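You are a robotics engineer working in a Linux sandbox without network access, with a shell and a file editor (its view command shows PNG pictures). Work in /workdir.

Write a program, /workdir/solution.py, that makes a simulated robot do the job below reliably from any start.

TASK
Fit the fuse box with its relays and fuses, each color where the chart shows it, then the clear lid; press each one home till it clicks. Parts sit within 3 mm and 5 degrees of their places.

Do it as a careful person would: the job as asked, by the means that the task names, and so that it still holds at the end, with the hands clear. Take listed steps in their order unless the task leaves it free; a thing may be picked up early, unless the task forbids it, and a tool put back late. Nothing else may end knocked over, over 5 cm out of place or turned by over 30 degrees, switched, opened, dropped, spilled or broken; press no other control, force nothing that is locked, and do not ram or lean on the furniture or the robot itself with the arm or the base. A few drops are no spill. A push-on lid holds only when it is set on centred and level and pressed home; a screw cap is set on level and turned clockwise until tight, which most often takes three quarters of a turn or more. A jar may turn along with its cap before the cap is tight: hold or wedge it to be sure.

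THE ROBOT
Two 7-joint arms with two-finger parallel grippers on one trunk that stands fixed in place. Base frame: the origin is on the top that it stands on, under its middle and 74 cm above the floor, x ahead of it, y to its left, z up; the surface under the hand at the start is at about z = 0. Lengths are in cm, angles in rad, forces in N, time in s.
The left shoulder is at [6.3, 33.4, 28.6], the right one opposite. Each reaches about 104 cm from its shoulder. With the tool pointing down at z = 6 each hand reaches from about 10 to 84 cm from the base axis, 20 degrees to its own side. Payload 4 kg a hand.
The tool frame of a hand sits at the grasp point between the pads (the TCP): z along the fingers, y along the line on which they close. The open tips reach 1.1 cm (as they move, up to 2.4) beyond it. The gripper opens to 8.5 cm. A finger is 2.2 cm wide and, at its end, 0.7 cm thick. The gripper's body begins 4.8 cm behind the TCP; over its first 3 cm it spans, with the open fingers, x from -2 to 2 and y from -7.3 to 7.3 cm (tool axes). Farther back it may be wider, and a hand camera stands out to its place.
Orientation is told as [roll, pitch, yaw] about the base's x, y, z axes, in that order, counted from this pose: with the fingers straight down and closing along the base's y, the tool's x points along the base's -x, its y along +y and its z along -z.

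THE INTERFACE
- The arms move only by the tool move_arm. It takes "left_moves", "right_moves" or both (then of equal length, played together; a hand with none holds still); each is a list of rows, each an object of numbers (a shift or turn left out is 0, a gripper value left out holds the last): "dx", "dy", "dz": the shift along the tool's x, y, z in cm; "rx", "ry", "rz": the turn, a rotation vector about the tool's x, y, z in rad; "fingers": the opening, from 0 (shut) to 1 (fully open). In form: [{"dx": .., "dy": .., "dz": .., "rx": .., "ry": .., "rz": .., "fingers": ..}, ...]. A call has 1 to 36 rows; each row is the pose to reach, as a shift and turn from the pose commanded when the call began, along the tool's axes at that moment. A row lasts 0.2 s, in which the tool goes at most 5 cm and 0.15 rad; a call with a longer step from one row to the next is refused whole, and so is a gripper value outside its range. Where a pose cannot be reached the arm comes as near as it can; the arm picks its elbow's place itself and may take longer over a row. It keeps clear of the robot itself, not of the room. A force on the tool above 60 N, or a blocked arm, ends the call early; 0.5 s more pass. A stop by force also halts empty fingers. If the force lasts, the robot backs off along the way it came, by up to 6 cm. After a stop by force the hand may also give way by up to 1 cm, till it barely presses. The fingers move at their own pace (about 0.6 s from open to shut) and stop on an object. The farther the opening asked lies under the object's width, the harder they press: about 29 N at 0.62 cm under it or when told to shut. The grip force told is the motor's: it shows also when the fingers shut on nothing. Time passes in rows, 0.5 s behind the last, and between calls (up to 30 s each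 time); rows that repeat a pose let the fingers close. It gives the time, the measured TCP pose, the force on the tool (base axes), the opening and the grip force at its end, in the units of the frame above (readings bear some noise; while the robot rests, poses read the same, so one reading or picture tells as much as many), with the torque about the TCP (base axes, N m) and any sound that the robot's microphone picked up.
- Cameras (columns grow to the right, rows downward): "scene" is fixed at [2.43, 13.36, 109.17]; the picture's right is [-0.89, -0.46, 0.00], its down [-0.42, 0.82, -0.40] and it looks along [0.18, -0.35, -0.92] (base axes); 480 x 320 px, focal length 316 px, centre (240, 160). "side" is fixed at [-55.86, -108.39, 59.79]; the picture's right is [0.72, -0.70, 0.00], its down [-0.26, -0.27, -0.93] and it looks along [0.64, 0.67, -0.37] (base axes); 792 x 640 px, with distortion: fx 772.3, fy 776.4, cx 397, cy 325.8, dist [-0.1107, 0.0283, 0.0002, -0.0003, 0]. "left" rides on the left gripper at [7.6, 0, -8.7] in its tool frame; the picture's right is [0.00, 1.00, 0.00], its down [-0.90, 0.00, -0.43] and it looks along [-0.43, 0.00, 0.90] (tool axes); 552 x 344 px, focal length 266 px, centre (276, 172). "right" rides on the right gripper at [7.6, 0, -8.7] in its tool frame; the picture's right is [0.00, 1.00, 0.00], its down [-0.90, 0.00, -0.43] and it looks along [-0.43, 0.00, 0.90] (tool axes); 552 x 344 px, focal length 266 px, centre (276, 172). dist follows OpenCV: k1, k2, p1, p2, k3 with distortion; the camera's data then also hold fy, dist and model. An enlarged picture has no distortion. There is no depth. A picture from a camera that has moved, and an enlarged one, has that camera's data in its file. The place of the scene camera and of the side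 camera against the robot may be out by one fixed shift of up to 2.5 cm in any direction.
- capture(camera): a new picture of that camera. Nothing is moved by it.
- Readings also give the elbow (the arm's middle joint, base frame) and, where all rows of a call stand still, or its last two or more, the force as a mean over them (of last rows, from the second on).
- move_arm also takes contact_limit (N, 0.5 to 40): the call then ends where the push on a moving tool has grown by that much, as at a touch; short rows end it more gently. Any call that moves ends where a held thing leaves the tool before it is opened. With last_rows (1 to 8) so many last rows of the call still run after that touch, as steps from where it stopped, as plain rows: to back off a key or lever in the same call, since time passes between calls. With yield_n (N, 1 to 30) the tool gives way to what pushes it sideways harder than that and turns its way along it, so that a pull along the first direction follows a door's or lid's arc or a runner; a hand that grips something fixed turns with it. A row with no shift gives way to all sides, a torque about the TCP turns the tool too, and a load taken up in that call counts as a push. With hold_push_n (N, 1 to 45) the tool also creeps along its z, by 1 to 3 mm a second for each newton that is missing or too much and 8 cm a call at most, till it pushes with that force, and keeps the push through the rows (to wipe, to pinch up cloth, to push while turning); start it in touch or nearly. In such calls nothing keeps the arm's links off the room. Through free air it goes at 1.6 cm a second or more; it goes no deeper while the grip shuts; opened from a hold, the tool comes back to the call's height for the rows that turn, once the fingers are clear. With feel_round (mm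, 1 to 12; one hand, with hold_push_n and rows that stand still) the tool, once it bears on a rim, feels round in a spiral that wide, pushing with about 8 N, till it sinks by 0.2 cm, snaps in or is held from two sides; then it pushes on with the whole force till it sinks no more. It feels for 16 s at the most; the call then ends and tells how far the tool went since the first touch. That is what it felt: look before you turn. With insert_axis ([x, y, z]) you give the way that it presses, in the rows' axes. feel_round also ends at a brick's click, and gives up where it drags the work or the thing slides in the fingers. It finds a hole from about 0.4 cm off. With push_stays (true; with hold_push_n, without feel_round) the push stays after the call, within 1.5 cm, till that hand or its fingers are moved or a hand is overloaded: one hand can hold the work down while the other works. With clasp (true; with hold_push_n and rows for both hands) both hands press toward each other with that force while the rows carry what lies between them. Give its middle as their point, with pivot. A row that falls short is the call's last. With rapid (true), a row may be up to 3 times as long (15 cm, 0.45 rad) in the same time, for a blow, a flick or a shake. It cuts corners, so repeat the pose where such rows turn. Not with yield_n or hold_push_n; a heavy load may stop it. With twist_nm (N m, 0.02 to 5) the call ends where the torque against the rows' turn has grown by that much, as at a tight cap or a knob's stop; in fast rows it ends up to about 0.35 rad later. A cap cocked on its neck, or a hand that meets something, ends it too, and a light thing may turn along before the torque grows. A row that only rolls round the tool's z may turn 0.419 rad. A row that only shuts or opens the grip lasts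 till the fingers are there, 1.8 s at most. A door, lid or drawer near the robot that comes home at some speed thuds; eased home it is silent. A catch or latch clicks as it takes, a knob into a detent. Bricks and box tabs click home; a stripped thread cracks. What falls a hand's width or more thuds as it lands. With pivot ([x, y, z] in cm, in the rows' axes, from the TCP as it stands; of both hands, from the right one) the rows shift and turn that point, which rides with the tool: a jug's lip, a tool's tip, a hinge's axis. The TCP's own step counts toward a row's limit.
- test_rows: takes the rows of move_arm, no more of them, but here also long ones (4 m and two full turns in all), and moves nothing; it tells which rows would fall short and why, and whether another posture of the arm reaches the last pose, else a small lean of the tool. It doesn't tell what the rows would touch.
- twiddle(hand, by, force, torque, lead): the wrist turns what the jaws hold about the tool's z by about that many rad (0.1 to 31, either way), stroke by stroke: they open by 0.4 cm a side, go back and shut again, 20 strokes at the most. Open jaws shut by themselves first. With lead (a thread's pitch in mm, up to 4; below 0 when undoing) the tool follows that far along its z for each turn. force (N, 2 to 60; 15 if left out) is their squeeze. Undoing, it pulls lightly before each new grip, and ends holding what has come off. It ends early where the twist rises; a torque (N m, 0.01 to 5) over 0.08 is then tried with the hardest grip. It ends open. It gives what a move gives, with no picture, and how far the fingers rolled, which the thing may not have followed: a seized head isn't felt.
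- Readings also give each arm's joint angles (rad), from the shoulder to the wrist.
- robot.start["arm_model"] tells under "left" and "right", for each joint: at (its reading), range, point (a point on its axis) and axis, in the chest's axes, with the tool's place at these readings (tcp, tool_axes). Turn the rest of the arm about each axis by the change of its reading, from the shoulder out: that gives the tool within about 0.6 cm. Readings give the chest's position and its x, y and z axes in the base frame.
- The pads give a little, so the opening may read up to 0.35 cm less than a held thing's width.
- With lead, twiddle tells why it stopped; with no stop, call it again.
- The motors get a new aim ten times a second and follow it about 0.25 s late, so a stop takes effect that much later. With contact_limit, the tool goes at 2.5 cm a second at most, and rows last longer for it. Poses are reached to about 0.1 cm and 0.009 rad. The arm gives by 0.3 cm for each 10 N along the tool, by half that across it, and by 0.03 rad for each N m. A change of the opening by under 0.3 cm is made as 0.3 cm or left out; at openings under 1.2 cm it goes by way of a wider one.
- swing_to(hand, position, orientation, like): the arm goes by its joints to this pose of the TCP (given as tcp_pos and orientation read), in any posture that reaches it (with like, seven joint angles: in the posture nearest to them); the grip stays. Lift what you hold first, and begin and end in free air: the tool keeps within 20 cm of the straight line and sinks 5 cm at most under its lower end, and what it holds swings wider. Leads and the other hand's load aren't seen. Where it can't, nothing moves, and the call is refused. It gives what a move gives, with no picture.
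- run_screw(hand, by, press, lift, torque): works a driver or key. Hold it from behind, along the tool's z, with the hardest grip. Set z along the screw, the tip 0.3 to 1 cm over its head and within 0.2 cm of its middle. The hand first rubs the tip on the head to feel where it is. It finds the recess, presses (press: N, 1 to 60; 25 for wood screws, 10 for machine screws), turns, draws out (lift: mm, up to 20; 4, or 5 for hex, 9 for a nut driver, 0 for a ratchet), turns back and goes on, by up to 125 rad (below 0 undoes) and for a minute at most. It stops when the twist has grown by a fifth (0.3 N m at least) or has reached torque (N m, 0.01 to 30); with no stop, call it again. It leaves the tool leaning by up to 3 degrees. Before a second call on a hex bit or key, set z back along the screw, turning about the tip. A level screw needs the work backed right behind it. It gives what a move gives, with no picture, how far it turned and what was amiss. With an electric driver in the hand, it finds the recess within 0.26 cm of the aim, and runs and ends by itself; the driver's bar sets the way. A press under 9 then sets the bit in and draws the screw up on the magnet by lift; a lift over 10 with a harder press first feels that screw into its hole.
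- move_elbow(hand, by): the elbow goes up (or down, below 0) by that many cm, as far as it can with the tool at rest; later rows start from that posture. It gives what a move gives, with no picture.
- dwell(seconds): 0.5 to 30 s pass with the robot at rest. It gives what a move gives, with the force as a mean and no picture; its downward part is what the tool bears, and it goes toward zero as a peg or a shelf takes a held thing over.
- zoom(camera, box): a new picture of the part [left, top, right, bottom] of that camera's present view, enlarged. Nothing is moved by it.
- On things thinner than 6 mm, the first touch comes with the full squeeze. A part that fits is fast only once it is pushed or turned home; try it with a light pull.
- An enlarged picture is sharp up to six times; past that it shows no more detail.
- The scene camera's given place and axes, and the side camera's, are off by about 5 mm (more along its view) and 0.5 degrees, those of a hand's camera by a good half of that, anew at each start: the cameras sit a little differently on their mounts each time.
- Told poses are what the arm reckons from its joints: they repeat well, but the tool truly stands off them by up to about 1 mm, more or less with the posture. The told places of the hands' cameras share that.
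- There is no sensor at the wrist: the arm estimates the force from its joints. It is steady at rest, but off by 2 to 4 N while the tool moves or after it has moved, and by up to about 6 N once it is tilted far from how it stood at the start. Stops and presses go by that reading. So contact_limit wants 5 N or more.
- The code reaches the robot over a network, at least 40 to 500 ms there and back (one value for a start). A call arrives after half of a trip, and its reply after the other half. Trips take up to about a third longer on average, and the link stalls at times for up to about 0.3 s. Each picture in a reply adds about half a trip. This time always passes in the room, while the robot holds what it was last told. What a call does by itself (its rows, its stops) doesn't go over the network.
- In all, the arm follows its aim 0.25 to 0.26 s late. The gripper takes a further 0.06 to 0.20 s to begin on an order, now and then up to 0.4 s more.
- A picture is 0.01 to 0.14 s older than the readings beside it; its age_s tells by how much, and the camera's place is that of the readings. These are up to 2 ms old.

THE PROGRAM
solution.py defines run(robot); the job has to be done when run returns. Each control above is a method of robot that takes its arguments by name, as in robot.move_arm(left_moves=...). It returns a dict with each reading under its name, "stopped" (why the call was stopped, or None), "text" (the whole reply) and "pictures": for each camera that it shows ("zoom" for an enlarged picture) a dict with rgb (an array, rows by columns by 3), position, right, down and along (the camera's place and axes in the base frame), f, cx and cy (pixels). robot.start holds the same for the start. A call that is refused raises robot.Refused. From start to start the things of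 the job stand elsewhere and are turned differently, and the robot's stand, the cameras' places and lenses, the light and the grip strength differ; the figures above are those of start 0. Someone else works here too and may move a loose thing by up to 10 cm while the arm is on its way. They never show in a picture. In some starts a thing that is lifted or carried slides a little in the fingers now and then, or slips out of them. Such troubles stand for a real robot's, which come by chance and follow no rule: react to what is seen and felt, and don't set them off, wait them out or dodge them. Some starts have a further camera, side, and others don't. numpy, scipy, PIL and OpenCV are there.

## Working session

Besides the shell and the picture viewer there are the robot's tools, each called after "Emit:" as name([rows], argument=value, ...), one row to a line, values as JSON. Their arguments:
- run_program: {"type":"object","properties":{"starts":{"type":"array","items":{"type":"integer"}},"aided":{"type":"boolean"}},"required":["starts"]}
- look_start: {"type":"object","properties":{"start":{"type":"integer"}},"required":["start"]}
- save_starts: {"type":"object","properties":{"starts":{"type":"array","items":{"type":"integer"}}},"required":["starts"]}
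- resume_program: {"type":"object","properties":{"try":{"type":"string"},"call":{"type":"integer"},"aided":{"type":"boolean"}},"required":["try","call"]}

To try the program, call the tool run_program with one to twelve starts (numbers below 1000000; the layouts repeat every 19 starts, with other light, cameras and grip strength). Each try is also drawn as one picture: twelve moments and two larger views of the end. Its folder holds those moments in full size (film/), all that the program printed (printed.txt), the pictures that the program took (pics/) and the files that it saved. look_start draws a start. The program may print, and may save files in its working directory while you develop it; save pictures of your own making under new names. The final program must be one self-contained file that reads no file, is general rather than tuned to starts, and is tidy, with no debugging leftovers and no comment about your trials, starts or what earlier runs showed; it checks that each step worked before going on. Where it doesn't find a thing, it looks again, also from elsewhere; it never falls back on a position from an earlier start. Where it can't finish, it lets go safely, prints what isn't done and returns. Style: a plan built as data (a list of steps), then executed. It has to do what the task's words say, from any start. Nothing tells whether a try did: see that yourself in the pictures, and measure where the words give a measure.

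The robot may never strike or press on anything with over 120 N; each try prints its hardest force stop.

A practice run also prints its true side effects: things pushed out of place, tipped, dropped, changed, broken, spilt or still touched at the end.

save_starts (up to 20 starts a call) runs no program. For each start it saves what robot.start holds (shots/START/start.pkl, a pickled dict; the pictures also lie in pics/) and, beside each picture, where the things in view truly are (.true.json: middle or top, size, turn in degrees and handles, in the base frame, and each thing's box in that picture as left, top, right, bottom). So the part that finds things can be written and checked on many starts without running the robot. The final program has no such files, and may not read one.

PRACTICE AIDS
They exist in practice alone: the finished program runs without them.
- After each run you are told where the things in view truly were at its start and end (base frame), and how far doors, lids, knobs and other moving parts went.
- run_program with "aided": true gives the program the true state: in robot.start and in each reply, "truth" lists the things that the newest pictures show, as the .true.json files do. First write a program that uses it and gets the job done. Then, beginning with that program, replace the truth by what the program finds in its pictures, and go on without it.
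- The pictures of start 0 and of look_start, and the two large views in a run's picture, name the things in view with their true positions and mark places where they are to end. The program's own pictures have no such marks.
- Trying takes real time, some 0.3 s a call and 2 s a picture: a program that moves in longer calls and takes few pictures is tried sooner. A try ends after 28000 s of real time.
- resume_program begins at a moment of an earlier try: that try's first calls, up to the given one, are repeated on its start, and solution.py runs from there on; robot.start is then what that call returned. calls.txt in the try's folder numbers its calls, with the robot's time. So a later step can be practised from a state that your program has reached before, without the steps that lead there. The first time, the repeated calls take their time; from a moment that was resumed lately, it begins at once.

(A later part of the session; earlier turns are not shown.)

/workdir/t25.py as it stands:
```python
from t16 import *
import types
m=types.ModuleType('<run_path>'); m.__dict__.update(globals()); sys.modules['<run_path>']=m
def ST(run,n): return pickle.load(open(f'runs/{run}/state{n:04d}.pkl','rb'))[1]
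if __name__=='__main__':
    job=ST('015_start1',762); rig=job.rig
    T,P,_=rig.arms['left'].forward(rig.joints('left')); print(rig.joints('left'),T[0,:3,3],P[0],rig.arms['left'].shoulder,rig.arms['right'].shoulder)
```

```bash
cd /workdir && cat src/h_work.py src/i_job.py dev/hooks.py rep.sh
```

```text
# ---------------------------------------------------------------------------- handling

class Worker:
    """Carries out moves: takes a thing, and sets it down or presses it home."""

    def __init__(self, survey):
        self.survey, self.place, self.rig = survey, survey.place, survey.rig
        self.way_out = None

    def carry_out(self, thing, move, socket=None):
        self.take(thing, move)
        self.carry_to(move.put)
        if self.place.on_box(move.goal[:3, 3]):
            self.set_in(socket, move.goal)
        else:
            self.set_down(move.goal)

    def go_in(self, hand, tool, kind):
        """Come from the stand-off to just above a pose, and note the way back."""
        high, _, raised, _ = approach(tool, kind)
        self.way_out = hand, [raised, high]
        if self.rig.lower(hand, raised, 0.5, 10) > 0.3:
            raise Trouble(f"the {hand} hand met something on its way down")

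    def back_out(self):
        """Leave the bench or the box by the way that the hand came."""
        if self.way_out:
            (hand, path), self.way_out = self.way_out, None
            if self.rig.tool(hand)[2, 3] > path[0][2, 3]:
                path = path[1:]
            self.rig.glide(hand, path)

    def take(self, thing, move):
        """Go to a thing, look once more, grip it and lift it."""
        rig, hand, grasp, planned = self.rig, move.hand, move.grasp, thing.frame
        rig.grip(hand, grasp.opening)
        if not self.place.travel(hand, move.take):
            raise Trouble(f"the {hand} arm finds no way to the {thing}")
        colour = thing.colour
        if self.survey.measure(hand, thing) is None:
            thing.measured = False
            raise Trouble(f"the {thing} is not to be made out")
        change = difference(planned, thing.frame)
        if np.linalg.norm(change[:3]) > 0.8 or np.linalg.norm(change[3:]) > 0.15 or colour != thing.colour:
            raise Trouble(f"the {thing} is not as it was")
        tool = thing.frame @ np.linalg.inv(planned) @ grasp.tool
        self.go_in(hand, tool, thing.kind)
        thing.measured = False
        if rig.lower(hand, tool, 0.4, 8) > 0.3:
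            raise Trouble(f"the fingers met something above the {thing}")
        miss = difference(rig.tool(hand), tool)
        opening = rig.grip(hand, 0)
        if not -0.45 < opening - grasp.width < 0.45:
            rig.grip(hand, grasp.opening)
            raise Trouble(f"the fingers did not close on the {thing}")
        self.place.load = Load(hand, thing, grasp._replace(held=shift(miss[0], 0, miss[2]) @ grasp.held), opening)
        self.place.loose.remove(thing)
        self.back_out()

    def holding(self):
        load = self.place.load
        return load is not None and self.rig.opening(load.hand) > load.opening - 0.45

    def check_load(self):
        if not self.holding():
            raise Trouble(f"the {self.place.load.thing} slipped out of the fingers")

    def carry_to(self, posture):
        hand, thing, _, _ = self.place.load
        self.check_load()
        if not self.place.travel(hand, posture):
            raise Trouble(f"the {hand} arm finds no way with the {thing}")
        self.check_load()

    def let_go(self, frame):
        """Open the fingers and record the thing as resting at a pose."""
        hand, thing, grasp, opening = self.place.load
        self.rig.grip(hand, max(opening, grasp.width) + RELEASE_GAP)
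        self.place.load, thing.frame, thing.measured = None, frame, True
        thing.moves += 1
        self.place.loose.append(thing)

    def set_down(self, goal):
        """Lower the held thing onto a spot of the bench, if that is still free."""
        hand, thing, grasp, _ = self.place.load
        self.survey.note(self.place.photo(hand))
        tool = goal @ np.linalg.inv(grasp.held)
        if self.place.space(hand).room_for_hand(tool[None])[0] < -0.1:
            raise Trouble(f"the spot for the {thing} is no longer free")
        self.go_in(hand, tool, thing.kind)
        self.rig.lower(hand, shift(z=-0.4) @ tool, 0.12, 5, 0.65)
        self.check_load()
        self.let_go(goal)
        self.back_out()

    def set_in(self, socket, goal):
        """Feel the held thing into its socket and push it home till it clicks."""
        rig, place = self.rig, self.place
        hand, thing, grasp, _ = place.load
        home = self.survey.locate_box(hand, socket) @ np.linalg.inv(place.box) @ goal
        if place.strays():
            raise Trouble("something loose lies on the box")
        tool = home @ np.linalg.inv(grasp.held)
        sink = DECK - Thing(thing.colour, home, True).bottom
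        self.go_in(hand, tool, thing.kind)
        rig.clicked = False
        proud = rig.lower(hand, tool, 0.12, 6, sink + 0.3)
        if proud > sink + 0.8:
            raise Trouble(f"the {thing} met something above its socket")
        if proud > 0.45:
            rig.feel_in(hand, 24)
        self.check_load()
        proud = rig.tool(hand)[2, 3] - tool[2, 3]
        if not rig.clicked and (proud > sink - 0.3 or apart(rig.tool(hand), tool) > 0.7):
            raise Trouble(f"the {thing} did not go into its socket")
        rig.push(hand, thing.kind.push)
        self.way_out = hand, approach(rig.tool(hand), thing.kind)[[2, 0]]
        self.let_go(goal)
        if not rig.clicked:
            self.press(hand, thing, home)
        place.loose.remove(thing)
        place.fitted[socket] = thing
        self.back_out()

    def press(self, hand, thing, home):
        """Press a thing that stands in its socket home with the shut finger tips, easing off between pushes."""
        rig = self.rig
        tool = pose(rig.tool(hand)[:3, :3], carry(home, (0, 0, thing.kind.half[2] + finger_reach(0))))
        above = shift(z=2.2) @ tool
        self.way_out = hand, [above, shift(z=STAND_OFF) @ tool]
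        rig.glide(hand, [above])
        rig.grip(hand, 0)
        for force in (20, 26, 32, 38):
            rig.lower(hand, shift(z=-0.2) @ tool, 0.15, 6, 1.5)
            rig.push(hand, force)
            proud = rig.tool(hand)[2, 3] - tool[2, 3]
            rig.glide(hand, [above])
            if rig.clicked:
                return
        thing.frame = shift(z=proud) @ thing.frame
        raise Trouble(f"the {thing} did not click home")
# ---------------------------------------------------------------------------- the job

# A step of the plan is tried so many times; the job ends at a vital one that does not work.
Step = namedtuple("Step", "name action tries vital")
FAULTS = (Trouble, ArithmeticError, LookupError, ValueError, cv2.error)


class Job:
    """The actions of the plan, and the way back from a trouble."""

    def __init__(self, robot):
        self.rig = Rig(robot)
        self.place = Workplace(self.rig)
        self.survey, self.planner = Survey(self.place), Planner(self.place)
        self.worker = Worker(self.survey)
        self.colours = {LID_SOCKET: "black"}

    def fold_arms(self):
        for hand in HANDS:
            tool = self.rig.tool(hand)
            self.rig.glide(hand, [shift(z=max(0.1, 33 - tool[2, 3])) @ tool], opening=3)
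        self.park_arms()

    def park_arms(self):
        for hand in sorted(HANDS, key=lambda hand: self.rig.tool(hand)[2, 3], reverse=True):
            self.place.park(hand)

    def read_chart(self):
        if not self.survey.boxes:
            raise Trouble("the box is not measured")
        self.colours.update(zip(SOCKETS, self.survey.read_chart()))
        self.place.doubt = 0.0

    def find_things(self):
        self.park_arms()
        self.survey.align_scene()
        needed = Counter(map(family, self.colours.values()))
        self.survey.search(lambda: not needed - Counter(family(thing.colour) for thing in self.place.loose),
                           self.place.box[:3, 3])

    def choose(self, colour):
        """The handiest loose thing of a colour; failing that, one of a like colour to look at again."""
        place = self.place

        def kin():
            return [thing for thing in place.loose if family(thing.colour) == family(colour)]

        def likely():
            return [thing for thing in kin() if not thing.dubious and (thing.colour == colour or len(thing.looks) < 2)]

        def rank(thing):
            doubts = thing.mishaps // 3 + 2 * thing.dubious + (thing.colour != colour) * (1 + len(thing.looks))
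            return doubts, -thing.moves, apart(thing.frame, place.box)

        if not likely() and not self.survey.search(likely, place.box[:3, 3], colour) and not kin():
            raise Trouble(f"nothing {colour} is to be found")
        thing = min(kin(), key=rank)
        thing.measured &= thing.colour == colour
        return thing

    def fit(self, socket):
        """Bring a thing of the socket's colour home in it, move by move."""
        place = self.place
        for _ in range(12):
            if socket in place.fitted:
                return
            colour = self.colours[socket]
            thing = next(iter(place.strays()), None) or self.choose(colour)
            try:
                if not thing.measured:
                    self.survey.inspect(thing)
                    continue
                move = self.planner.next_move(thing, socket) if thing.colour == colour else self.planner.relocate(thing)
                if move:
                    self.worker.carry_out(thing, move, socket)
                else:
                    self.make_room(thing)
            except Trouble:
                thing.mishaps += 1
                raise
        raise Trouble("the moves lead nowhere")

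    def make_room(self, thing):
        """Measure or move away a neighbour of a thing that no hand gets at."""
        gaps = {other: min(block_distance(thing.position, block) for block in other.blocks())
                for other in self.place.loose if other is not thing}
        for other in sorted((other for other in gaps if gaps[other] < 12), key=gaps.get):
            if not other.measured:
                return self.survey.inspect(other)
            move = self.planner.relocate(other, avoid=thing.position)
            if move:
                return self.worker.carry_out(other, move)
        raise Trouble(f"no hand gets at the {thing}")

    def complete(self):
        """Fit what had to be left out at first."""
        for socket in SOCKETS:
            self.fit(socket)

    def recover(self):
        """Leave the place of a trouble, and put down what the hand holds or look for what it has lost."""
        place, worker = self.place, self.worker
        if place.load and not worker.holding():
            where, lost = self.rig.tool(place.load.hand)[:3, 3], place.load.thing
            place.load, known = None, set(place.loose)
            worker.back_out()
            self.survey.search(lambda: any(family(thing.colour) == family(lost.colour)
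                                           for thing in set(place.loose) - known), where, lost.colour)
        worker.back_out()
        if place.load:
            hand, thing, grasp, _ = place.load
            goal, posture = self.planner.put_aside(hand, thing, grasp)
            worker.carry_to(posture)
            worker.set_down(goal)
            thing.measured = False

    def attempt(self, step):
        """Try a step till it works; tells whether it did."""
        for _ in range(step.tries):
            try:
                self.recover()
                step.action()
                return True
            except FAULTS as fault:
                print(f"{step.name}: {fault}")
                self.place.shun()
        return False

    def unfitted(self):
        return [f"{self.colours.get(socket, 'a')} {socket.kind.name}" if socket.kind is not LID else "lid"
                for socket in [*SOCKETS, LID_SOCKET] if socket not in self.place.fitted]


def make_plan(job):
    plan = [Step("fold the arms", job.fold_arms, 3, True),
            Step("find the box and the chart", job.survey.find_box_and_chart, 2, True)]
    plan += [Step(f"measure the box with the {hand} hand", partial(job.survey.calibrate, hand), 2, False) for hand in HANDS]
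    plan += [Step("read the chart", job.read_chart, 3, True),
             Step("find the parts", job.find_things, 2, False)]
    plan += [Step(f"fit socket {number}", partial(job.fit, socket), 8, False) for number, socket in enumerate(SOCKETS, 1)]
    plan += [Step("fit what is left", job.complete, 12, True),
             Step("fit the lid", partial(job.fit, LID_SOCKET), 12, True)]
    return plan


def run(robot):
    job = Job(robot)
    for step in make_plan(job):
        if not job.attempt(step) and step.vital:
            break
    job.attempt(Step("clear the hands", job.park_arms, 4, False))
    unfitted = job.unfitted()
    print("Not fitted: " + ", ".join(unfitted) + "." if unfitted else "All parts and the lid have clicked home.")
import pickle, time, sys, types, traceback, builtins
LOG=open('log.txt','w'); T0=time.time(); RIG=[None]; CALLS=[0]
np.set_printoptions(precision=2,suppress=True,linewidth=250)
def log(*a):
    builtins.print(f"[{CALLS[0]} {RIG[0].readings['time_s'] if RIG[0] else 0:.0f}s {time.time()-T0:.0f}r]",*a,file=LOG,flush=True)
def print(*a):
    e=sys.exc_info()[1]
    if e is not None and not isinstance(e,Trouble): log('EXC',traceback.format_exc())
    log('PRINT',*a)
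    if str(a[0]).startswith(('Not fit','All parts')): builtins.print(*a)
def dump(name,p,**kw):
    d=dict(shot=dict(rgb=p.rgb,right=p.told[:3,0],down=p.told[:3,1],along=p.told[:3,2],position=p.told[:3,3],f=p.focal,cx=p.centre[0]+.5,cy=p.centre[1]+.5),fix=np.linalg.inv(p.told)@p.frame,hidden=np.packbits(p.hidden),bench=p.bench,truth=getattr(RIG[0],'truth',None),**kw)
    pickle.dump(d,open(f'{name}{CALLS[0]:04d}.pkl','wb'))
def true_frame(t):
    k=KIND_OF['black' if 'lid' in t['name'] else t['name'].split()[0]]
    if k is LID: return planar(*t['centre'][:2],np.radians(t['yaw']),t['centre'][2]+2.05)
    return shift(*t['centre'])@turn('z',np.radians(t['yaw']))@turn('x',np.radians(t['tilt']))@shift(z=k.pins/2)
def terr(frame):
    c=[t for t in getattr(RIG[0],'truth',None) or [] if 'chart' not in t['name']]
    if not c: return ''
    t=min(c,key=lambda t:np.linalg.norm(true_frame(t)[:3,3]-frame[:3,3])); T=true_frame(t)
    return f"| true {t['name']} d={(frame-T)[:3,3]} zz={frame[:3,2]@T[:3,2]:.3f} xx={frame[:3,0]@T[:3,0]:.3f} tilt={t['tilt']}"
def register():
    m=types.ModuleType(__name__); m.__dict__.update(globals()); sys.modules[__name__]=m
def checkpoint(job):
    rig=job.rig; r,rig.robot=rig.robot,None; rd=rig.readings; rig.readings={k:v for k,v in rd.items() if k not in('pictures','truth')}
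    pickle.dump((CALLS[0],job),open(f'state{CALLS[0]:04d}.pkl','wb')); rig.robot,rig.readings=r,rd
def restore(f,robot):
    register(); CALLS[0],job=pickle.load(open(f,'rb')); job.rig.robot=robot; RIG[0]=job.rig; JOB[0]=job; return job
def hook(cls,name):
    old=getattr(cls,name)
    def deco(f):
        setattr(cls,name,lambda self,*a,**k:f(lambda:old(self,*a,**k),self,*a,**k))
    return deco
JOB=[None]
@hook(Job,'__init__')
def _(old,self,robot): old(); RIG[0]=self.rig; JOB[0]=self; register()
@hook(Rig,'call')
def _(old,self,control,**a):
    try: r=old()
    except Trouble as e: log('  refused',control,str(e)[-60:]); raise
    CALLS[0]+=1
    if 'truth' in r: self.truth=r['truth']
    if r.get('heard'): log('  heard',r['heard'])
    if r['stopped'] and 'changed by as much' not in r['stopped'] and 'sank and bears' not in r['stopped']: log('  stopped',r['stopped'][:150])
    return r
@hook(Rig,'lower')
def _(old,self,hand,tool,step,force,*a):
    n=CALLS[0]; h=old()
    if force!=10 or h>.15 or CALLS[0]>n+1: log(f'  lower {force} h={h:.2f} calls={CALLS[0]-n}')
    return h
@hook(Rig,'grip')
def _(old,self,hand,o):
    w=old()
    if o==0: log('  grip',w)
    return w
@hook(Rig,'check')
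def _(old,self,hand,aim,reply):
    try: old()
    except Trouble: log('  MISS',hand,difference(aim,self.tool(hand)),self.tool(hand)[:3,3],self.joints(hand),reply[hand+'_contact_force'],[l for l in reply['text'].split('\n') if 'reach' in l]); raise
def _push(old,self,hand,force):
    T=self.tool(hand); old(); log('  push/feel',force,'went',difference(T,self.tool(hand))[:3],'z',round(self.tool(hand)[2,3],2),'w',self.opening(hand),self.clicked,self.readings[hand+'_contact_force'],(self.readings['stopped'] or '-')[29:60])
hook(Rig,'push')(_push); hook(Rig,'feel_in')(_push)
@hook(Job,'attempt')
def _(old,self,step):
    log('STEP',step.name); checkpoint(self); return old()
@hook(Job,'read_chart')
def _(old,self): old(); log(list(self.colours.values())[1:],self.place.chart[:2,3],np.degrees(heading(self.place.chart)))
@hook(Survey,'calibrate')
def _(old,self,h): old(); log(h,self.place.box[:2,3],np.degrees(heading(self.place.box)),100*difference(np.eye(4),self.rig.fix[h]))
@hook(Survey,'note')
def _(old,self,p,*a):
    before={t:(t.frame,t.measured) for t in self.place.loose}; old()
    new=[t for t in self.place.loose if t not in before]; gone=[t for t in before if t not in self.place.loose]
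    moved=[t for t in self.place.loose if t in before and before[t][1] and not t.measured]
    f=lambda ts:[(t.colour,*t.position.round(1).tolist()) for t in ts]
    if new or gone or moved: log('  note','new',f(new),'gone',f(gone),'moved',f(moved))
    if (new or gone or moved) and (self.place.fitted or self.place.load): dump('note',p,box=self.place.box,chart=self.place.chart,fitted=[(t.colour,t.frame) for t in self.place.fitted.values()])
_measure=measure
def measure(p,colour,point,ground):
    r=_measure(p,colour,point,ground); log(f'  measure {colour} fit={r[1]:.2f} certain={r[2]}',r[0] is not None and terr(r[0]))
    if r[1]<.42 or (r[0] is not None and ' zz=1.000' not in terr(r[0]) and ' zz=0.99' not in terr(r[0]) and terr(r[0])): dump('meas',p,colour=colour,point=point,ground=ground)
    return r
_face=face_colour
def face_colour(p,colour,frame):
    c=_face(p,colour,frame)
    if c!=colour: log('  COLOUR',colour,'->',c); dump('face',p,colour=colour,frame=frame)
    return c
@hook(Survey,'locate_box')
def _(old,self,hand,so):
    b=old(); B=self.boxes.get(hand,self.place.box); log('  box',(b-B)[:2,3],round(np.degrees(wrap(heading(b)-heading(B))),2),'same' if b is B else '',terr(self.rig.tool(hand)@self.place.load.grasp.held)); return b
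@hook(Worker,'carry_out')
def _(old,self,t,m,so=None):
    log('MOVE',t,t.position,m.hand,'->',m.goal[:3,3],'up' if m.goal[2,2]>.9 else 'side',f'cost {m.cost:.1f} slant {np.arccos(-m.grasp.tool[2,2].clip(-1,1)):.2f} w {m.grasp.width}'); old()
for d in "$@"; do echo "== $d $(tail -1 $d/log.txt | cut -c1-70) moves=$(grep -c MOVE $d/log.txt)"; grep -E "PRINT|EXC|COLOUR|heard (thud|pop)|MISS|stopped|grip 0.0" $d/log.txt | grep -v "All parts" | sed 's/; the commanded pose is now the measured one//' | cut -c1-170; done
```

```bash
cd /workdir && cat t36.py; echo ------; cat t37.py; echo -----; cat t31.py; echo ----; cat ld.py; ls runs | tail -30; du -sh runs; df -h /workdir | tail -1
```

```text
from t25 import *
from PIL import Image
import re
def pic(f):
    j=json.load(open(f[:-4]+'.json')); j['rgb']=np.array(Image.open(f).convert('RGB')); return j
def looks(run,pat):
    job=pickle.load(open(sorted(glob.glob(f'{run}/state*.pkl'))[-1],'rb'))[1]
    calls=[l.split() for l in open(f'{run}/calls.txt') if l[0].isdigit()]
    shots=[int(c[0]) for c in calls if c[3] in('capture','zoom')]
    files=[f for f in sorted(glob.glob(f'{run}/pics/*.png')) if not os.path.basename(f).startswith('000')]
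    # time -> file
    refused=0; out=[]
    zs=[(int(c[0]),float(c[1])) for c in calls if c[3]=='zoom']; zf=[f for f in files if 'zoom' in f]; assert len(zs)==len(zf),(len(zs),len(zf))
    for l in open(f'{run}/log.txt'):
        if 'refused' in l: refused+=1
        m=re.match(r'\[(\d+) (\d+)s.*measure (\w+) fit=([\d.]+) certain=\w+ \| true (\w+) \w+ d=\[([^\]]*)\] zz=(\S+)',l)
        if not m or m[5] not in pat or np.abs(np.array(m[6].split(),float)).max()>.6: continue
        n=int(m[1]); c=[i for i,z in enumerate(zs) if z[0] in(n,n+refused) and abs(z[1]-int(m[2]))<1]
        if not c: continue
        f=zf[c[0]]; w=files[files.index(f)-1]; hand=os.path.basename(w).split('_')[1][:-4]
        if hand not in HANDS: continue
        wide=Picture(pic(w),job.rig.fix[hand],job.rig.bench[hand]); p=Picture(pic(f),job.rig.fix[hand],wide.bench)
        pt=p.onto(np.array(p.shape[::-1])/2,1.2); fr,fit,_=measure(p,m[5],pt,0)
        if fit>.35 and face_colour(p,m[5],fr): out.append((run[-7:],n,m[5],p,fr,wide))
    return out
if __name__=='__main__':
    D=[]
    for run in sys.argv[2:]:
        for r,n,c,p,fr,wide in looks(run,('gray','white','red','pink')):
            k=KIND_OF[c]; tops=carry(fr,corners(k.half)); s=p.scale(fr[:3,3]); face=grow(p.cover(tops[tops[:,2]>fr[2,3]]),-.15*s)&colour_mask(p,c,True); whole=p.cover(tops)
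            dist=cv2.distanceTransform(np.uint8(~whole),cv2.DIST_L2,5)/s
            pc=lambda a,q=(10,25,50,75,90):np.percentile(a,q) if len(a) else np.full(len(q),np.nan)
            body=grow(whole,-.15*s)&colour_mask(p,c,True)
            D.append(dict(run=r,n=n,c=c,up=fr[2,2]>.9,face=pc(p.light[face]),hue=pc(p.hue[face]),bhue=pc(p.hue[body]),viv=pc(p.vivid[face]),near=pc(p.light[p.wood&(dist>0)&(dist<1.2)]),far=pc(p.light[p.wood&(dist>1.2)&(dist<3.5)]),all=pc(p.light[p.wood]),bench=p.bench,view=-p.frame[2,2],pos=fr[:2,3]))
    pickle.dump(D,open(sys.argv[1],'wb'))
------
import pickle,glob,numpy as np
np.set_printoptions(precision=2,suppress=True,linewidth=200)
D=sum([pickle.load(open(f,'rb')) for f in glob.glob('dev/c?.pkl')],[])
def rep(name,f,a,b):
    A=np.sort([f(d) for d in D if d['c']==a]); B=np.sort([f(d) for d in D if d['c']==b]); print(name,a,len(A),A[0].round(2),np.median(A).round(2),A[-6:],b,len(B),B[:6],np.median(B).round(2))
for i in (1,2):
  for ref,j in (('near',3),('near',4),('far',2),('far',3),('far',4),('all',3),('all',4)): rep(f'face{i}-{ref}{j}',lambda d:d['face'][i]-d[ref][j],'gray','white')
for i in (1,2,3): rep(f'hue{i}',lambda d:d['hue'][i],'red','pink'); rep(f'bhue{i}',lambda d:d['bhue'][i],'red','pink')
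rep('viv',lambda d:-d['viv'][3],'red','pink')
-----
from t16 import *
ims=[]; n=0; good=0
for run in sys.argv[1:]:
  for f in sorted(glob.glob(f'runs/{run}/note*.pkl')):
    p,d=PK(f)
    if not d['truth']: continue
    fitted=[b for c,fr in d['fitted'] for b in Thing(c,fr,True).blocks()]
    covered=p.cover_blocks([(d['chart'] @ CHART_FACE @ shift(y=-1, z=-7), np.array([21.3, 16.3, 7.3]))]+fitted,0.6)
    deck=p.cover(carry(d['box'], corners((*BOX_HALF, 0)) + (0, 0, DECK + 0.7)))
    for c,pt,yaw in sightings(p,covered,deck):
        tr=[t for t in d['truth'] if 'chart' not in t['name'] and family('black' if 'lid' in t['name'] else t['name'].split()[0])==family(c) and np.linalg.norm(np.array(t['centre'][:2])-pt[:2])<3]
        if tr: good+=1; continue
        if not(pt[0]>-13 and carry(np.linalg.inv(d['chart']),pt)[1]<12): continue
        im=p.rgb.copy(); im[p.hidden]=im[p.hidden]//2+np.array([60,0,60],np.uint8)
        u=p.project(pt).astype(int); im=np.pad(im,((70,70),(70,70),(0,0))); cr=im[u[1]:u[1]+140,u[0]:u[0]+140].copy()
        if cr.shape[:2]!=(140,140): continue
        cv2.circle(cr,(70,70),int(2*p.scale(pt)),(0,255,0),1); cv2.putText(cr,f'{c} {pt[0]:.0f},{pt[1]:.0f}',(2,12),0,.42,(255,255,0),1); ims.append(cr)
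print(good,len(ims)); show(ims[:60],10)
----
import pickle,time,json,glob,os,sys
for f in sorted(glob.glob('/workdir/src/*.py')): exec(compile(open(f).read(),f,'exec'))
from mont import mont
np.set_printoptions(precision=3,suppress=True,linewidth=170)
def L(f): return list(pickle.load(open(f,'rb'))['pictures'].values())[0]
def xyz(T): return np.array([*T[:2,3],np.degrees(heading(T))]).round(1)
def truth(s,name): return [t for t in json.load(open(f'/workdir/shots/{s}/pics/000_scene.true.json'))['things'] if name in t['name']]
def PK(f):
    d=pickle.load(open(f,'rb')); p=Picture(d['shot'],d['fix'],d['bench'])
    p.hidden=np.unpackbits(d['hidden'])[:p.shape[0]*p.shape[1]].reshape(p.shape)>0
    return p,d
def show(ims,cols,out='pics/a.png',sc=1):
    o=mont([np.ascontiguousarray(i[:,:,::-1]) for i in ims],cols)
    cv2.imwrite('/workdir/'+out,cv2.resize(o,None,fx=sc,fy=sc,interpolation=cv2.INTER_AREA if sc<1 else cv2.INTER_CUBIC))
def draw(im,p,frame,half,col=(0,255,255)):
    c=p.project(carry(frame,corners(half)))
    for a in range(8):
        for b in (1,2,4):
            if not a&b: cv2.line(im,tuple(np.rint(np.clip(c[a],-999,1999)*16).astype(int)),tuple(np.rint(np.clip(c[a|b],-999,1999)*16).astype(int)),col,1,cv2.LINE_AA,4)
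002_start3
003_start3
004_start3
005_start1
005_start5
006_start1
007_start1
008_start1
009_start1
010_start1
011_start1
012_start1
013_start1
014_start1
015_start1
015_start4
016_start4
017_start4
018_start0
018_start13
018_start3
018_start9
019_start19
019_start22
020_start19
020_start22
020_start25
020_start28
020_start32
020_start35
1.1G	runs
/dev/vda        252G  2.6G   79G   4% /
```

```bash
cd /workdir && bash rep.sh runs/020_*
```

```text
== runs/020_start19 [848 1897s 1441r] PRINT All parts and the lid have clicked home. moves=44
[219 509s 390r]   grip 0.0
[248 575s 439r]   grip 0.0
[249 577s 440r] PRINT fit socket 4: the fingers did not close on the gray relay
[252 582s 443r] PRINT fit socket 4: the gray relay is not where it was
== runs/020_start22 [956 2156s 1580r] PRINT All parts and the lid have clicked home. moves=43
[68 130s 99r]   COLOUR gray -> white
[78 148s 111r]   grip 0.0
[79 150s 112r] PRINT fit socket 1: the fingers did not close on the gray relay
[82 155s 115r] PRINT fit socket 1: the gray relay is not where it was
[139 231s 174r]   COLOUR gray -> None
[142 234s 177r]   COLOUR gray -> None
[142 234s 177r] PRINT fit socket 1: the gray relay is not to be made out
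[145 239s 181r]   COLOUR white -> gray
[148 242s 184r]   COLOUR gray -> None
[154 251s 191r]   COLOUR gray -> None
[154 251s 191r] PRINT fit socket 1: the gray relay is not to be made out
[157 257s 196r]   COLOUR gray -> white
[160 259s 199r]   COLOUR white -> gray
[163 263s 203r]   COLOUR gray -> None
[166 268s 206r]   COLOUR gray -> None
[166 268s 206r] PRINT fit socket 1: the gray relay is not to be made out
[169 273s 210r]   COLOUR gray -> white
[178 283s 220r] PRINT fit socket 1: the white relay is not to be made out
[181 288s 224r]   COLOUR white -> None
[184 291s 227r] PRINT fit socket 1: the white relay is not to be made out
[303 611s 468r]   COLOUR white -> gray
[317 650s 498r]   COLOUR white -> gray
[322 664s 505r]   heard thud
[322 664s 505r]   stopped stopped (left hand): the held thing left the tool
[322 664s 505r]   MISS left [-16.45   0.08   2.13   0.    -0.    -1.87] [49.54 17.89 15.03] [ 0.33  0.53 -0.    1.69  0.01  0.93 -0.64] [2.2, 2.6, -1.0] []
[323 666s 506r] PRINT fit socket 3: the left hand did not get there: stopped (left hand): the held thing left the tool
[386 802s 608r]   heard thud
[386 802s 608r]   stopped stopped (left hand): the held thing left the tool
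[386 802s 608r]   MISS left [-14.27  -4.12   3.08  -0.    -0.     0.95] [48.95 15.71 14.07] [ 0.47  0.54  0.13  1.7  -0.08  0.9   2.21] [2.3, 3.3, -1.1] []
[387 803s 609r] PRINT fit socket 4: the left hand did not get there: stopped (left hand): the held thing left the tool
[812 1844s 1339r]   stopped stopped (right hand): the held thing left the tool
[812 1844s 1339r]   MISS right [ 7.08 -7.3   7.33 -0.1  -0.54  0.14] [22.41 10.54  9.66] [ 1.14  0.54  0.12  1.99 -0.65  0.51  1.44] [0.0, -1.5, 0.0] []
[813 1850s 1343r] PRINT fit socket 13: the right hand did not get there: stopped (right hand): the held thing left the tool
== runs/020_start25 [937 2078s 1629r] PRINT All parts and the lid have clicked home. moves=48
[71 126s 105r]   COLOUR gray -> white
[71 126s 105r] PRINT fit socket 1: the white relay is not as it was
[125 260s 206r]   grip 0.0
[197 451s 349r]   COLOUR white -> gray
[197 451s 349r] PRINT fit socket 3: the gray relay is not as it was
[255 587s 459r]   heard thud
[255 587s 459r]   stopped stopped (right hand): the held thing left the tool
[255 587s 459r]   MISS right [-0.04  0.01  0.02 -0.   -0.    0.  ] [21.43 20.62 32.88] [ 1.09  0.46 -0.79  1.6   1.12  1.22  1.44] [-0.4, -1.4, -2.6] []
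[256 590s 461r] PRINT fit socket 4: the right hand did not get there: stopped (right hand): the held thing left the tool
[313 683s 553r]   COLOUR gray -> None
[316 687s 557r]   COLOUR gray -> None
[316 687s 557r] PRINT fit socket 4: the gray relay is not to be made out
[316 687s 559r] PRINT fit socket 4: the bench has no free spot
[316 687s 561r] PRINT fit socket 4: the bench has no free spot
[316 687s 564r] PRINT fit socket 4: the bench has no free spot
[316 687s 566r] PRINT fit socket 4: the bench has no free spot
[316 687s 568r] PRINT fit socket 4: the bench has no free spot
[316 687s 571r] PRINT fit socket 4: the bench has no free spot
[402 890s 737r]   COLOUR pink -> None
[456 1008s 833r]   heard thud
[456 1008s 833r]   stopped stopped (left hand): the held thing left the tool
[456 1008s 833r]   MISS left [ 9.89  3.51  1.16 -0.01  0.01 -0.01] [20.15 -7.9  14.67] [ 0.71  0.62 -0.79  1.78  0.5   0.96 -0.14] [1.4, 1.1, 0.3] []
[457 1010s 834r] PRINT fit socket 7: the left hand did not get there: stopped (left hand): the held thing left the tool
[641 1433s 1155r]   COLOUR red -> pink
[842 1854s 1469r]   COLOUR gray -> None
[845 1856s 1472r]   COLOUR gray -> None
[845 1856s 1472r] PRINT fit what is left: the gray relay is not to be made out
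[848 1860s 1475r]   COLOUR gray -> None
[851 1862s 1477r]   COLOUR gray -> None
[851 1862s 1477r] PRINT fit what is left: the gray relay is not to be made out
== runs/020_start28 [806 1757s 1375r] PRINT All parts and the lid have clicked home. moves=40
[181 416s 309r]   stopped stopped in row 5 (left hand): the held thing left the tool
[181 416s 309r]   MISS left [-0.03  0.04  3.75  0.   -0.   -0.  ] [50.13 27.77  7.49] [-0.28  1.03 -0.01  1.34 -0.56  1.48  2.62] [-2.2, -0.1, -3.5] []
[181 416s 309r] PRINT fit socket 3: the left hand did not get there: stopped in row 5 (left hand): the held thing left the tool
[345 748s 578r]   stopped stopped (left hand): the held thing left the tool
[345 748s 578r]   MISS left [-0.81 -5.67 -0.13 -0.38 -0.58  0.62] [40.99 -8.23  8.64] [ 0.85  0.69 -0.18  1.69  0.49  0.65 -1.17] [-1.1, 0.1, -1.5] []
[346 753s 581r] PRINT fit socket 6: the left hand did not get there: stopped (left hand): the held thing left the tool
[517 1101s 864r]   heard thud
[517 1101s 864r]   stopped stopped (right hand): the held thing left the tool
[517 1101s 864r]   MISS right [ 0.05 -0.07 -0.02  0.   -0.   -0.02] [30.09  5.99 11.6 ] [ 1.02  0.57  0.01  1.75 -0.01  0.82 -2.03] [0.9, -0.2, 0.7] []
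[518 1104s 866r] PRINT fit socket 9: the right hand did not get there: stopped (right hand): the held thing left the tool
== runs/020_start32 [742 1877s 1393r] PRINT All parts and the lid have clicked home. moves=39
[221 565s 429r] PRINT fit socket 4: the left arm finds no way to the gray relay
== runs/020_start35 [800 1843s 1386r] PRINT All parts and the lid have clicked home. moves=41
[151 306s 231r]   grip 0.0
[152 308s 232r] PRINT fit socket 3: the fingers did not close on the white relay
[156 315s 237r] PRINT fit socket 3: the white relay is not where it was
[208 445s 338r]   grip 0.0
[220 474s 360r] PRINT fit socket 3: the white relay did not click home
[629 1432s 1088r] PRINT fit socket 12: the yellow fuse is not to be made out
```

```bash
cd /workdir && python3 t37.py 2>&1 | cut -c1-200; sed -n '/\[255 /,/\[330 /p' runs/020_start25/log.txt | cut -c1-210 | head -70
```

```text
face1-near3 gray 52 -0.36 -0.08 [0.06 0.06 0.07 0.28 0.32 0.38] white 26 [0.24 0.25 0.26 0.28 0.29 0.29] nan
face1-near4 gray 52 -0.4 -0.13 [-0.03 -0.01 -0.01  0.11  0.17  0.29] white 26 [0.21 0.23 0.23 0.25 0.26 0.26] nan
face1-far2 gray 52 -0.44 -0.11 [0.01 0.01 0.02 0.05 0.13 0.32] white 26 [0.23 0.23 0.24 0.24 0.24 0.25] 0.27
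face1-far3 gray 52 -0.46 -0.19 [-0.06 -0.05 -0.04 -0.03 -0.02  0.28] white 26 [0.18 0.2  0.2  0.2  0.21 0.21] 0.24
face1-far4 gray 52 -0.48 -0.23 [-0.12 -0.12 -0.09 -0.07 -0.05  0.26] white 26 [0.15 0.18 0.18 0.18 0.19 0.19] 0.23
face1-all3 gray 52 -0.47 -0.18 [-0.04 -0.04 -0.04 -0.02 -0.    0.27] white 26 [0.19 0.2  0.2  0.21 0.21 0.21] 0.25
face1-all4 gray 52 -0.51 -0.23 [-0.11 -0.11 -0.09 -0.07 -0.04  0.23] white 26 [0.15 0.18 0.18 0.18 0.19 0.19] 0.23
face2-near3 gray 52 -0.3 -0.07 [0.07 0.16 0.19 0.31 0.32 0.41] white 26 [0.25 0.26 0.27 0.29 0.29 0.3 ] nan
face2-near4 gray 52 -0.33 -0.12 [0.01 0.07 0.08 0.14 0.2  0.29] white 26 [0.22 0.23 0.24 0.25 0.26 0.26] nan
face2-far2 gray 52 -0.31 -0.1 [0.04 0.05 0.06 0.08 0.16 0.33] white 26 [0.23 0.25 0.25 0.25 0.26 0.26] 0.28
face2-far3 gray 52 -0.33 -0.17 [-0.05 -0.05 -0.03  0.01  0.01  0.28] white 26 [0.18 0.2  0.2  0.21 0.22 0.23] 0.25
face2-far4 gray 52 -0.36 -0.21 [-0.11 -0.11 -0.07 -0.04 -0.01  0.26] white 26 [0.16 0.18 0.19 0.19 0.2  0.22] 0.23
face2-all3 gray 52 -0.34 -0.16 [-0.04 -0.03 -0.03  0.01  0.03  0.28] white 26 [0.2  0.2  0.21 0.22 0.23 0.23] 0.26
face2-all4 gray 52 -0.38 -0.21 [-0.11 -0.11 -0.08 -0.04 -0.01  0.24] white 26 [0.16 0.18 0.19 0.2  0.21 0.21] 0.23
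hue1 red 45 -7.1 -3.97 [-3.28 -3.21 -2.97 -2.92 -2.83 17.78] pink 42 [14.24 15.15 17.06 17.59 17.63 17.96] 20.45
bhue1 red 45 -17.61 -8.16 [-4.12 -4.04 -3.91 -3.9  -3.24  6.14] pink 42 [3.3  5.   5.56 7.53 7.81 8.6 ] 14.94
hue2 red 45 -6.69 -3.6 [-2.9  -2.73 -2.67 -2.52 -2.22 18.25] pink 42 [14.54 15.67 17.29 17.83 17.92 18.3 ] 20.74
bhue2 red 45 -11.36 -3.98 [-3.41 -3.11 -3.1  -3.07 -2.78 17.37] pink 42 [14.42 15.37 16.77 16.94 17.37 17.49] 20.3
hue3 red 45 -6.25 -3.11 [-2.27 -2.18 -2.08 -2.04 -1.56 18.55] pink 42 [14.84 16.2  17.53 18.02 18.26 18.64] 20.97
bhue3 red 45 -6.37 -3.34 [-2.63 -2.61 -2.43 -2.42 -2.02 18.33] pink 42 [14.82 16.11 17.36 17.87 18.14 18.47] 20.88
viv red 45 -1.42 -1.2 [-0.85 -0.82 -0.8  -0.71 -0.53 -0.48] pink 42 [-0.62 -0.62 -0.61 -0.61 -0.61 -0.61] -0.57
[255 587s 459r]   heard thud
[255 587s 459r]   stopped stopped (right hand): the held thing left the tool; the commanded pose is now the measured one
[255 587s 459r]   MISS right [-0.04  0.01  0.02 -0.   -0.    0.  ] [21.43 20.62 32.88] [ 1.09  0.46 -0.79  1.6   1.12  1.22  1.44] [-0.4, -1.4, -2.6] []
[256 590s 461r] PRINT fit socket 4: the right hand did not get there: stopped (right hand): the held thing left the tool; the commanded pose is now the measured one
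[262 597s 469r]   note new [('gray', 45.0, 19.1, 1.4)] gone [] moved []
[263 597s 469r]   note new [] gone [('red', -11.0, 25.1, 0.8)] moved []
[278 603s 480r]   measure gray fit=0.78 certain=True | true gray relay d=[-0.04 -0.    0.  ] zz=1.000 xx=-1.000 tilt=180
[281 610s 490r]   measure black fit=0.74 certain=True | true clear lid d=[ 0.08 -0.07  0.  ] zz=1.000 xx=1.000 tilt=0
[281 610s 493r] MOVE lid [43.08 33.53  4.95] left -> [33.   24.    4.95] up cost 18.6 slant 0.00 w 1.36
[285 618s 500r]   measure black fit=0.79 certain=True | true clear lid d=[-0.08  0.07  0.  ] zz=1.000 xx=1.000 tilt=0
[287 626s 505r]   lower 8 h=0.03 calls=1
[288 627s 506r]   grip 1.4
[293 643s 519r]   lower 5 h=0.39 calls=1
[295 646s 524r] MOVE lid [33.   24.    4.95] left -> [33.   24.    4.95] up cost 18.4 slant 0.00 w 1.36
[298 650s 527r]   note new [('gray', 24.2, 14.8, 1.4)] gone [] moved []
[299 650s 528r]   measure black fit=0.75 certain=True | true clear lid d=[-0.15  0.11  0.  ] zz=1.000 xx=1.000 tilt=0
[301 658s 532r]   lower 8 h=-0.05 calls=1
[302 659s 533r]   grip 1.4
[308 674s 546r]   lower 5 h=0.72 calls=2
[313 683s 553r]   measure gray fit=0.35 certain=True | true gray relay d=[-4.24  4.86 -3.  ] zz=1.000 xx=0.001 tilt=0
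[313 683s 553r]   COLOUR gray -> None
[316 687s 557r]   measure gray fit=0.44 certain=False | true gray relay d=[-3.73  5.24 -3.  ] zz=1.000 xx=-0.008 tilt=0
[316 687s 557r]   COLOUR gray -> None
[316 687s 557r] PRINT fit socket 4: the gray relay is not to be made out
[316 687s 559r] PRINT fit socket 4: the bench has no free spot
[316 687s 561r] PRINT fit socket 4: the bench has no free spot
[316 687s 564r] PRINT fit socket 4: the bench has no free spot
[316 687s 566r] PRINT fit socket 4: the bench has no free spot
[316 687s 568r] PRINT fit socket 4: the bench has no free spot
[316 687s 571r] PRINT fit socket 4: the bench has no free spot
[316 687s 571r] STEP fit socket 5
[319 705s 581r]   measure green fit=0.71 certain=True | true green fuse d=[-0.04 -0.02  0.  ] zz=1.000 xx=1.000 tilt=90
[319 705s 581r] MOVE green fuse [ 15.66 -11.32   0.7 ] left -> [ 12.  -15.    0.7] side cost 3.1 slant 0.00 w 1.7
[324 721s 593r]   measure green fit=0.76 certain=False | true green fuse d=[-0.    0.09  0.  ] zz=1.000 xx=1.000 tilt=90
[326 727s 597r]   lower 8 h=-0.04 calls=1
[327 728s 598r]   grip 1.67
[332 740s 608r]   lower 5 h=0.40 calls=1
[334 742s 610r] MOVE green fuse [ 12.  -15.    0.7] left -> [ 15.   -15.     1.45] up cost 3.5 slant 0.87 w 1.7
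[339 758s 620r]   measure green fit=0.80 certain=True | true green fuse d=[-0.05  0.09  0.  ] zz=1.000 xx=1.000 tilt=90
[341 764s 625r]   lower 8 h=-0.04 calls=1
[342 765s 626r]   grip 1.73
[347 785s 644r]   lower 5 h=0.36 calls=1
[349 788s 646r] MOVE green fuse [ 15.   -15.     1.45] left -> [23.63  9.19  4.25] up cost 1.6 slant 0.00 w 1.7
[353 793s 651r]   measure green fit=0.81 certain=True | true green fuse d=[ 0.09  0.14 -0.05] zz=1.000 xx=-1.000 tilt=0
[355 799s 653r]   lower 8 h=-0.05 calls=1
[356 800s 654r]   grip 1.67
[360 805s 662r]   box [0. 0.] 0.03  | true green fuse d=[0.08 0.03 0.11] zz=1.000 xx=1.000 tilt=1
[362 812s 668r]   lower 6 h=0.86 calls=1
[363 815s 672r]   heard snap
[363 815s 672r]   push/feel 24 went [0.04 0.03 0.81] z 6.83 w 1.67 True [1.5, 0.4, 3.4]  it sank and bears again, or is
[364 818s 674r]   push/feel 20 went [0. 0. 0.] z 6.83 w 1.67 True [2.4, 1.3, 2.2] : the force on the tool changed
[366 820s 676r] STEP fit socket 6
[369 824s 680r]   measure pink fit=0.76 certain=True | true pink fuse d=[-0.06  0.06  0.  ] zz=1.000 xx=1.000 tilt=90
[369 824s 681r] MOVE pink fuse [ 25.94 -14.64   0.7 ] left -> [36.  -9.   0.7] side cost 2.7 slant 0.00 w 1.7
[373 830s 686r]   measure pink fit=0.77 certain=False | true pink fuse d=[-0.05  0.11  0.  ] zz=-1.000 xx=-1.000 tilt=90
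[375 835s 689r]   lower 8 h=-0.01 calls=1
[376 837s 691r]   grip 1.73
[381 848s 700r]   lower 5 h=0.39 calls=1
[383 851s 702r] MOVE pink fuse [36.  -9.   0.7] left -> [ 12.   -15.     1.45] up cost 3.9 slant 0.78 w 1.7
[387 856s 706r]   measure pink fit=0.72 certain=False | true pink fuse d=[-0.01  0.07  0.  ] zz=-1.000 xx=-1.000 tilt=90
[389 862s 710r]   lower 8 h=-0.06 calls=1
[390 863s 711r]   grip 1.67
[396 881s 728r]   lower 5 h=0.34 calls=1
[398 884s 731r] MOVE pink fuse [ 12.   -15.     1.45] left -> [23.64  5.59  4.25] up cost 1.5 slant 0.00 w 1.7
[402 890s 737r]   measure pink fit=0.82 certain=True | true pink fuse d=[-0.02  0.07 -0.05] zz=1.000 xx=-1.000 tilt=0
[402 890s 737r]   COLOUR pink -> None
[404 895s 740r]   lower 8 h=-0.01 calls=1
[405 897s 741r]   grip 1.67
[409 902s 747r]   box [-0.01 -0.02] -0.0  | true pink fuse d=[ 0.   -0.    0.03] zz=1.000 xx=1.000 tilt=1
[411 908s 752r]   lower 6 h=0.84 calls=1
```

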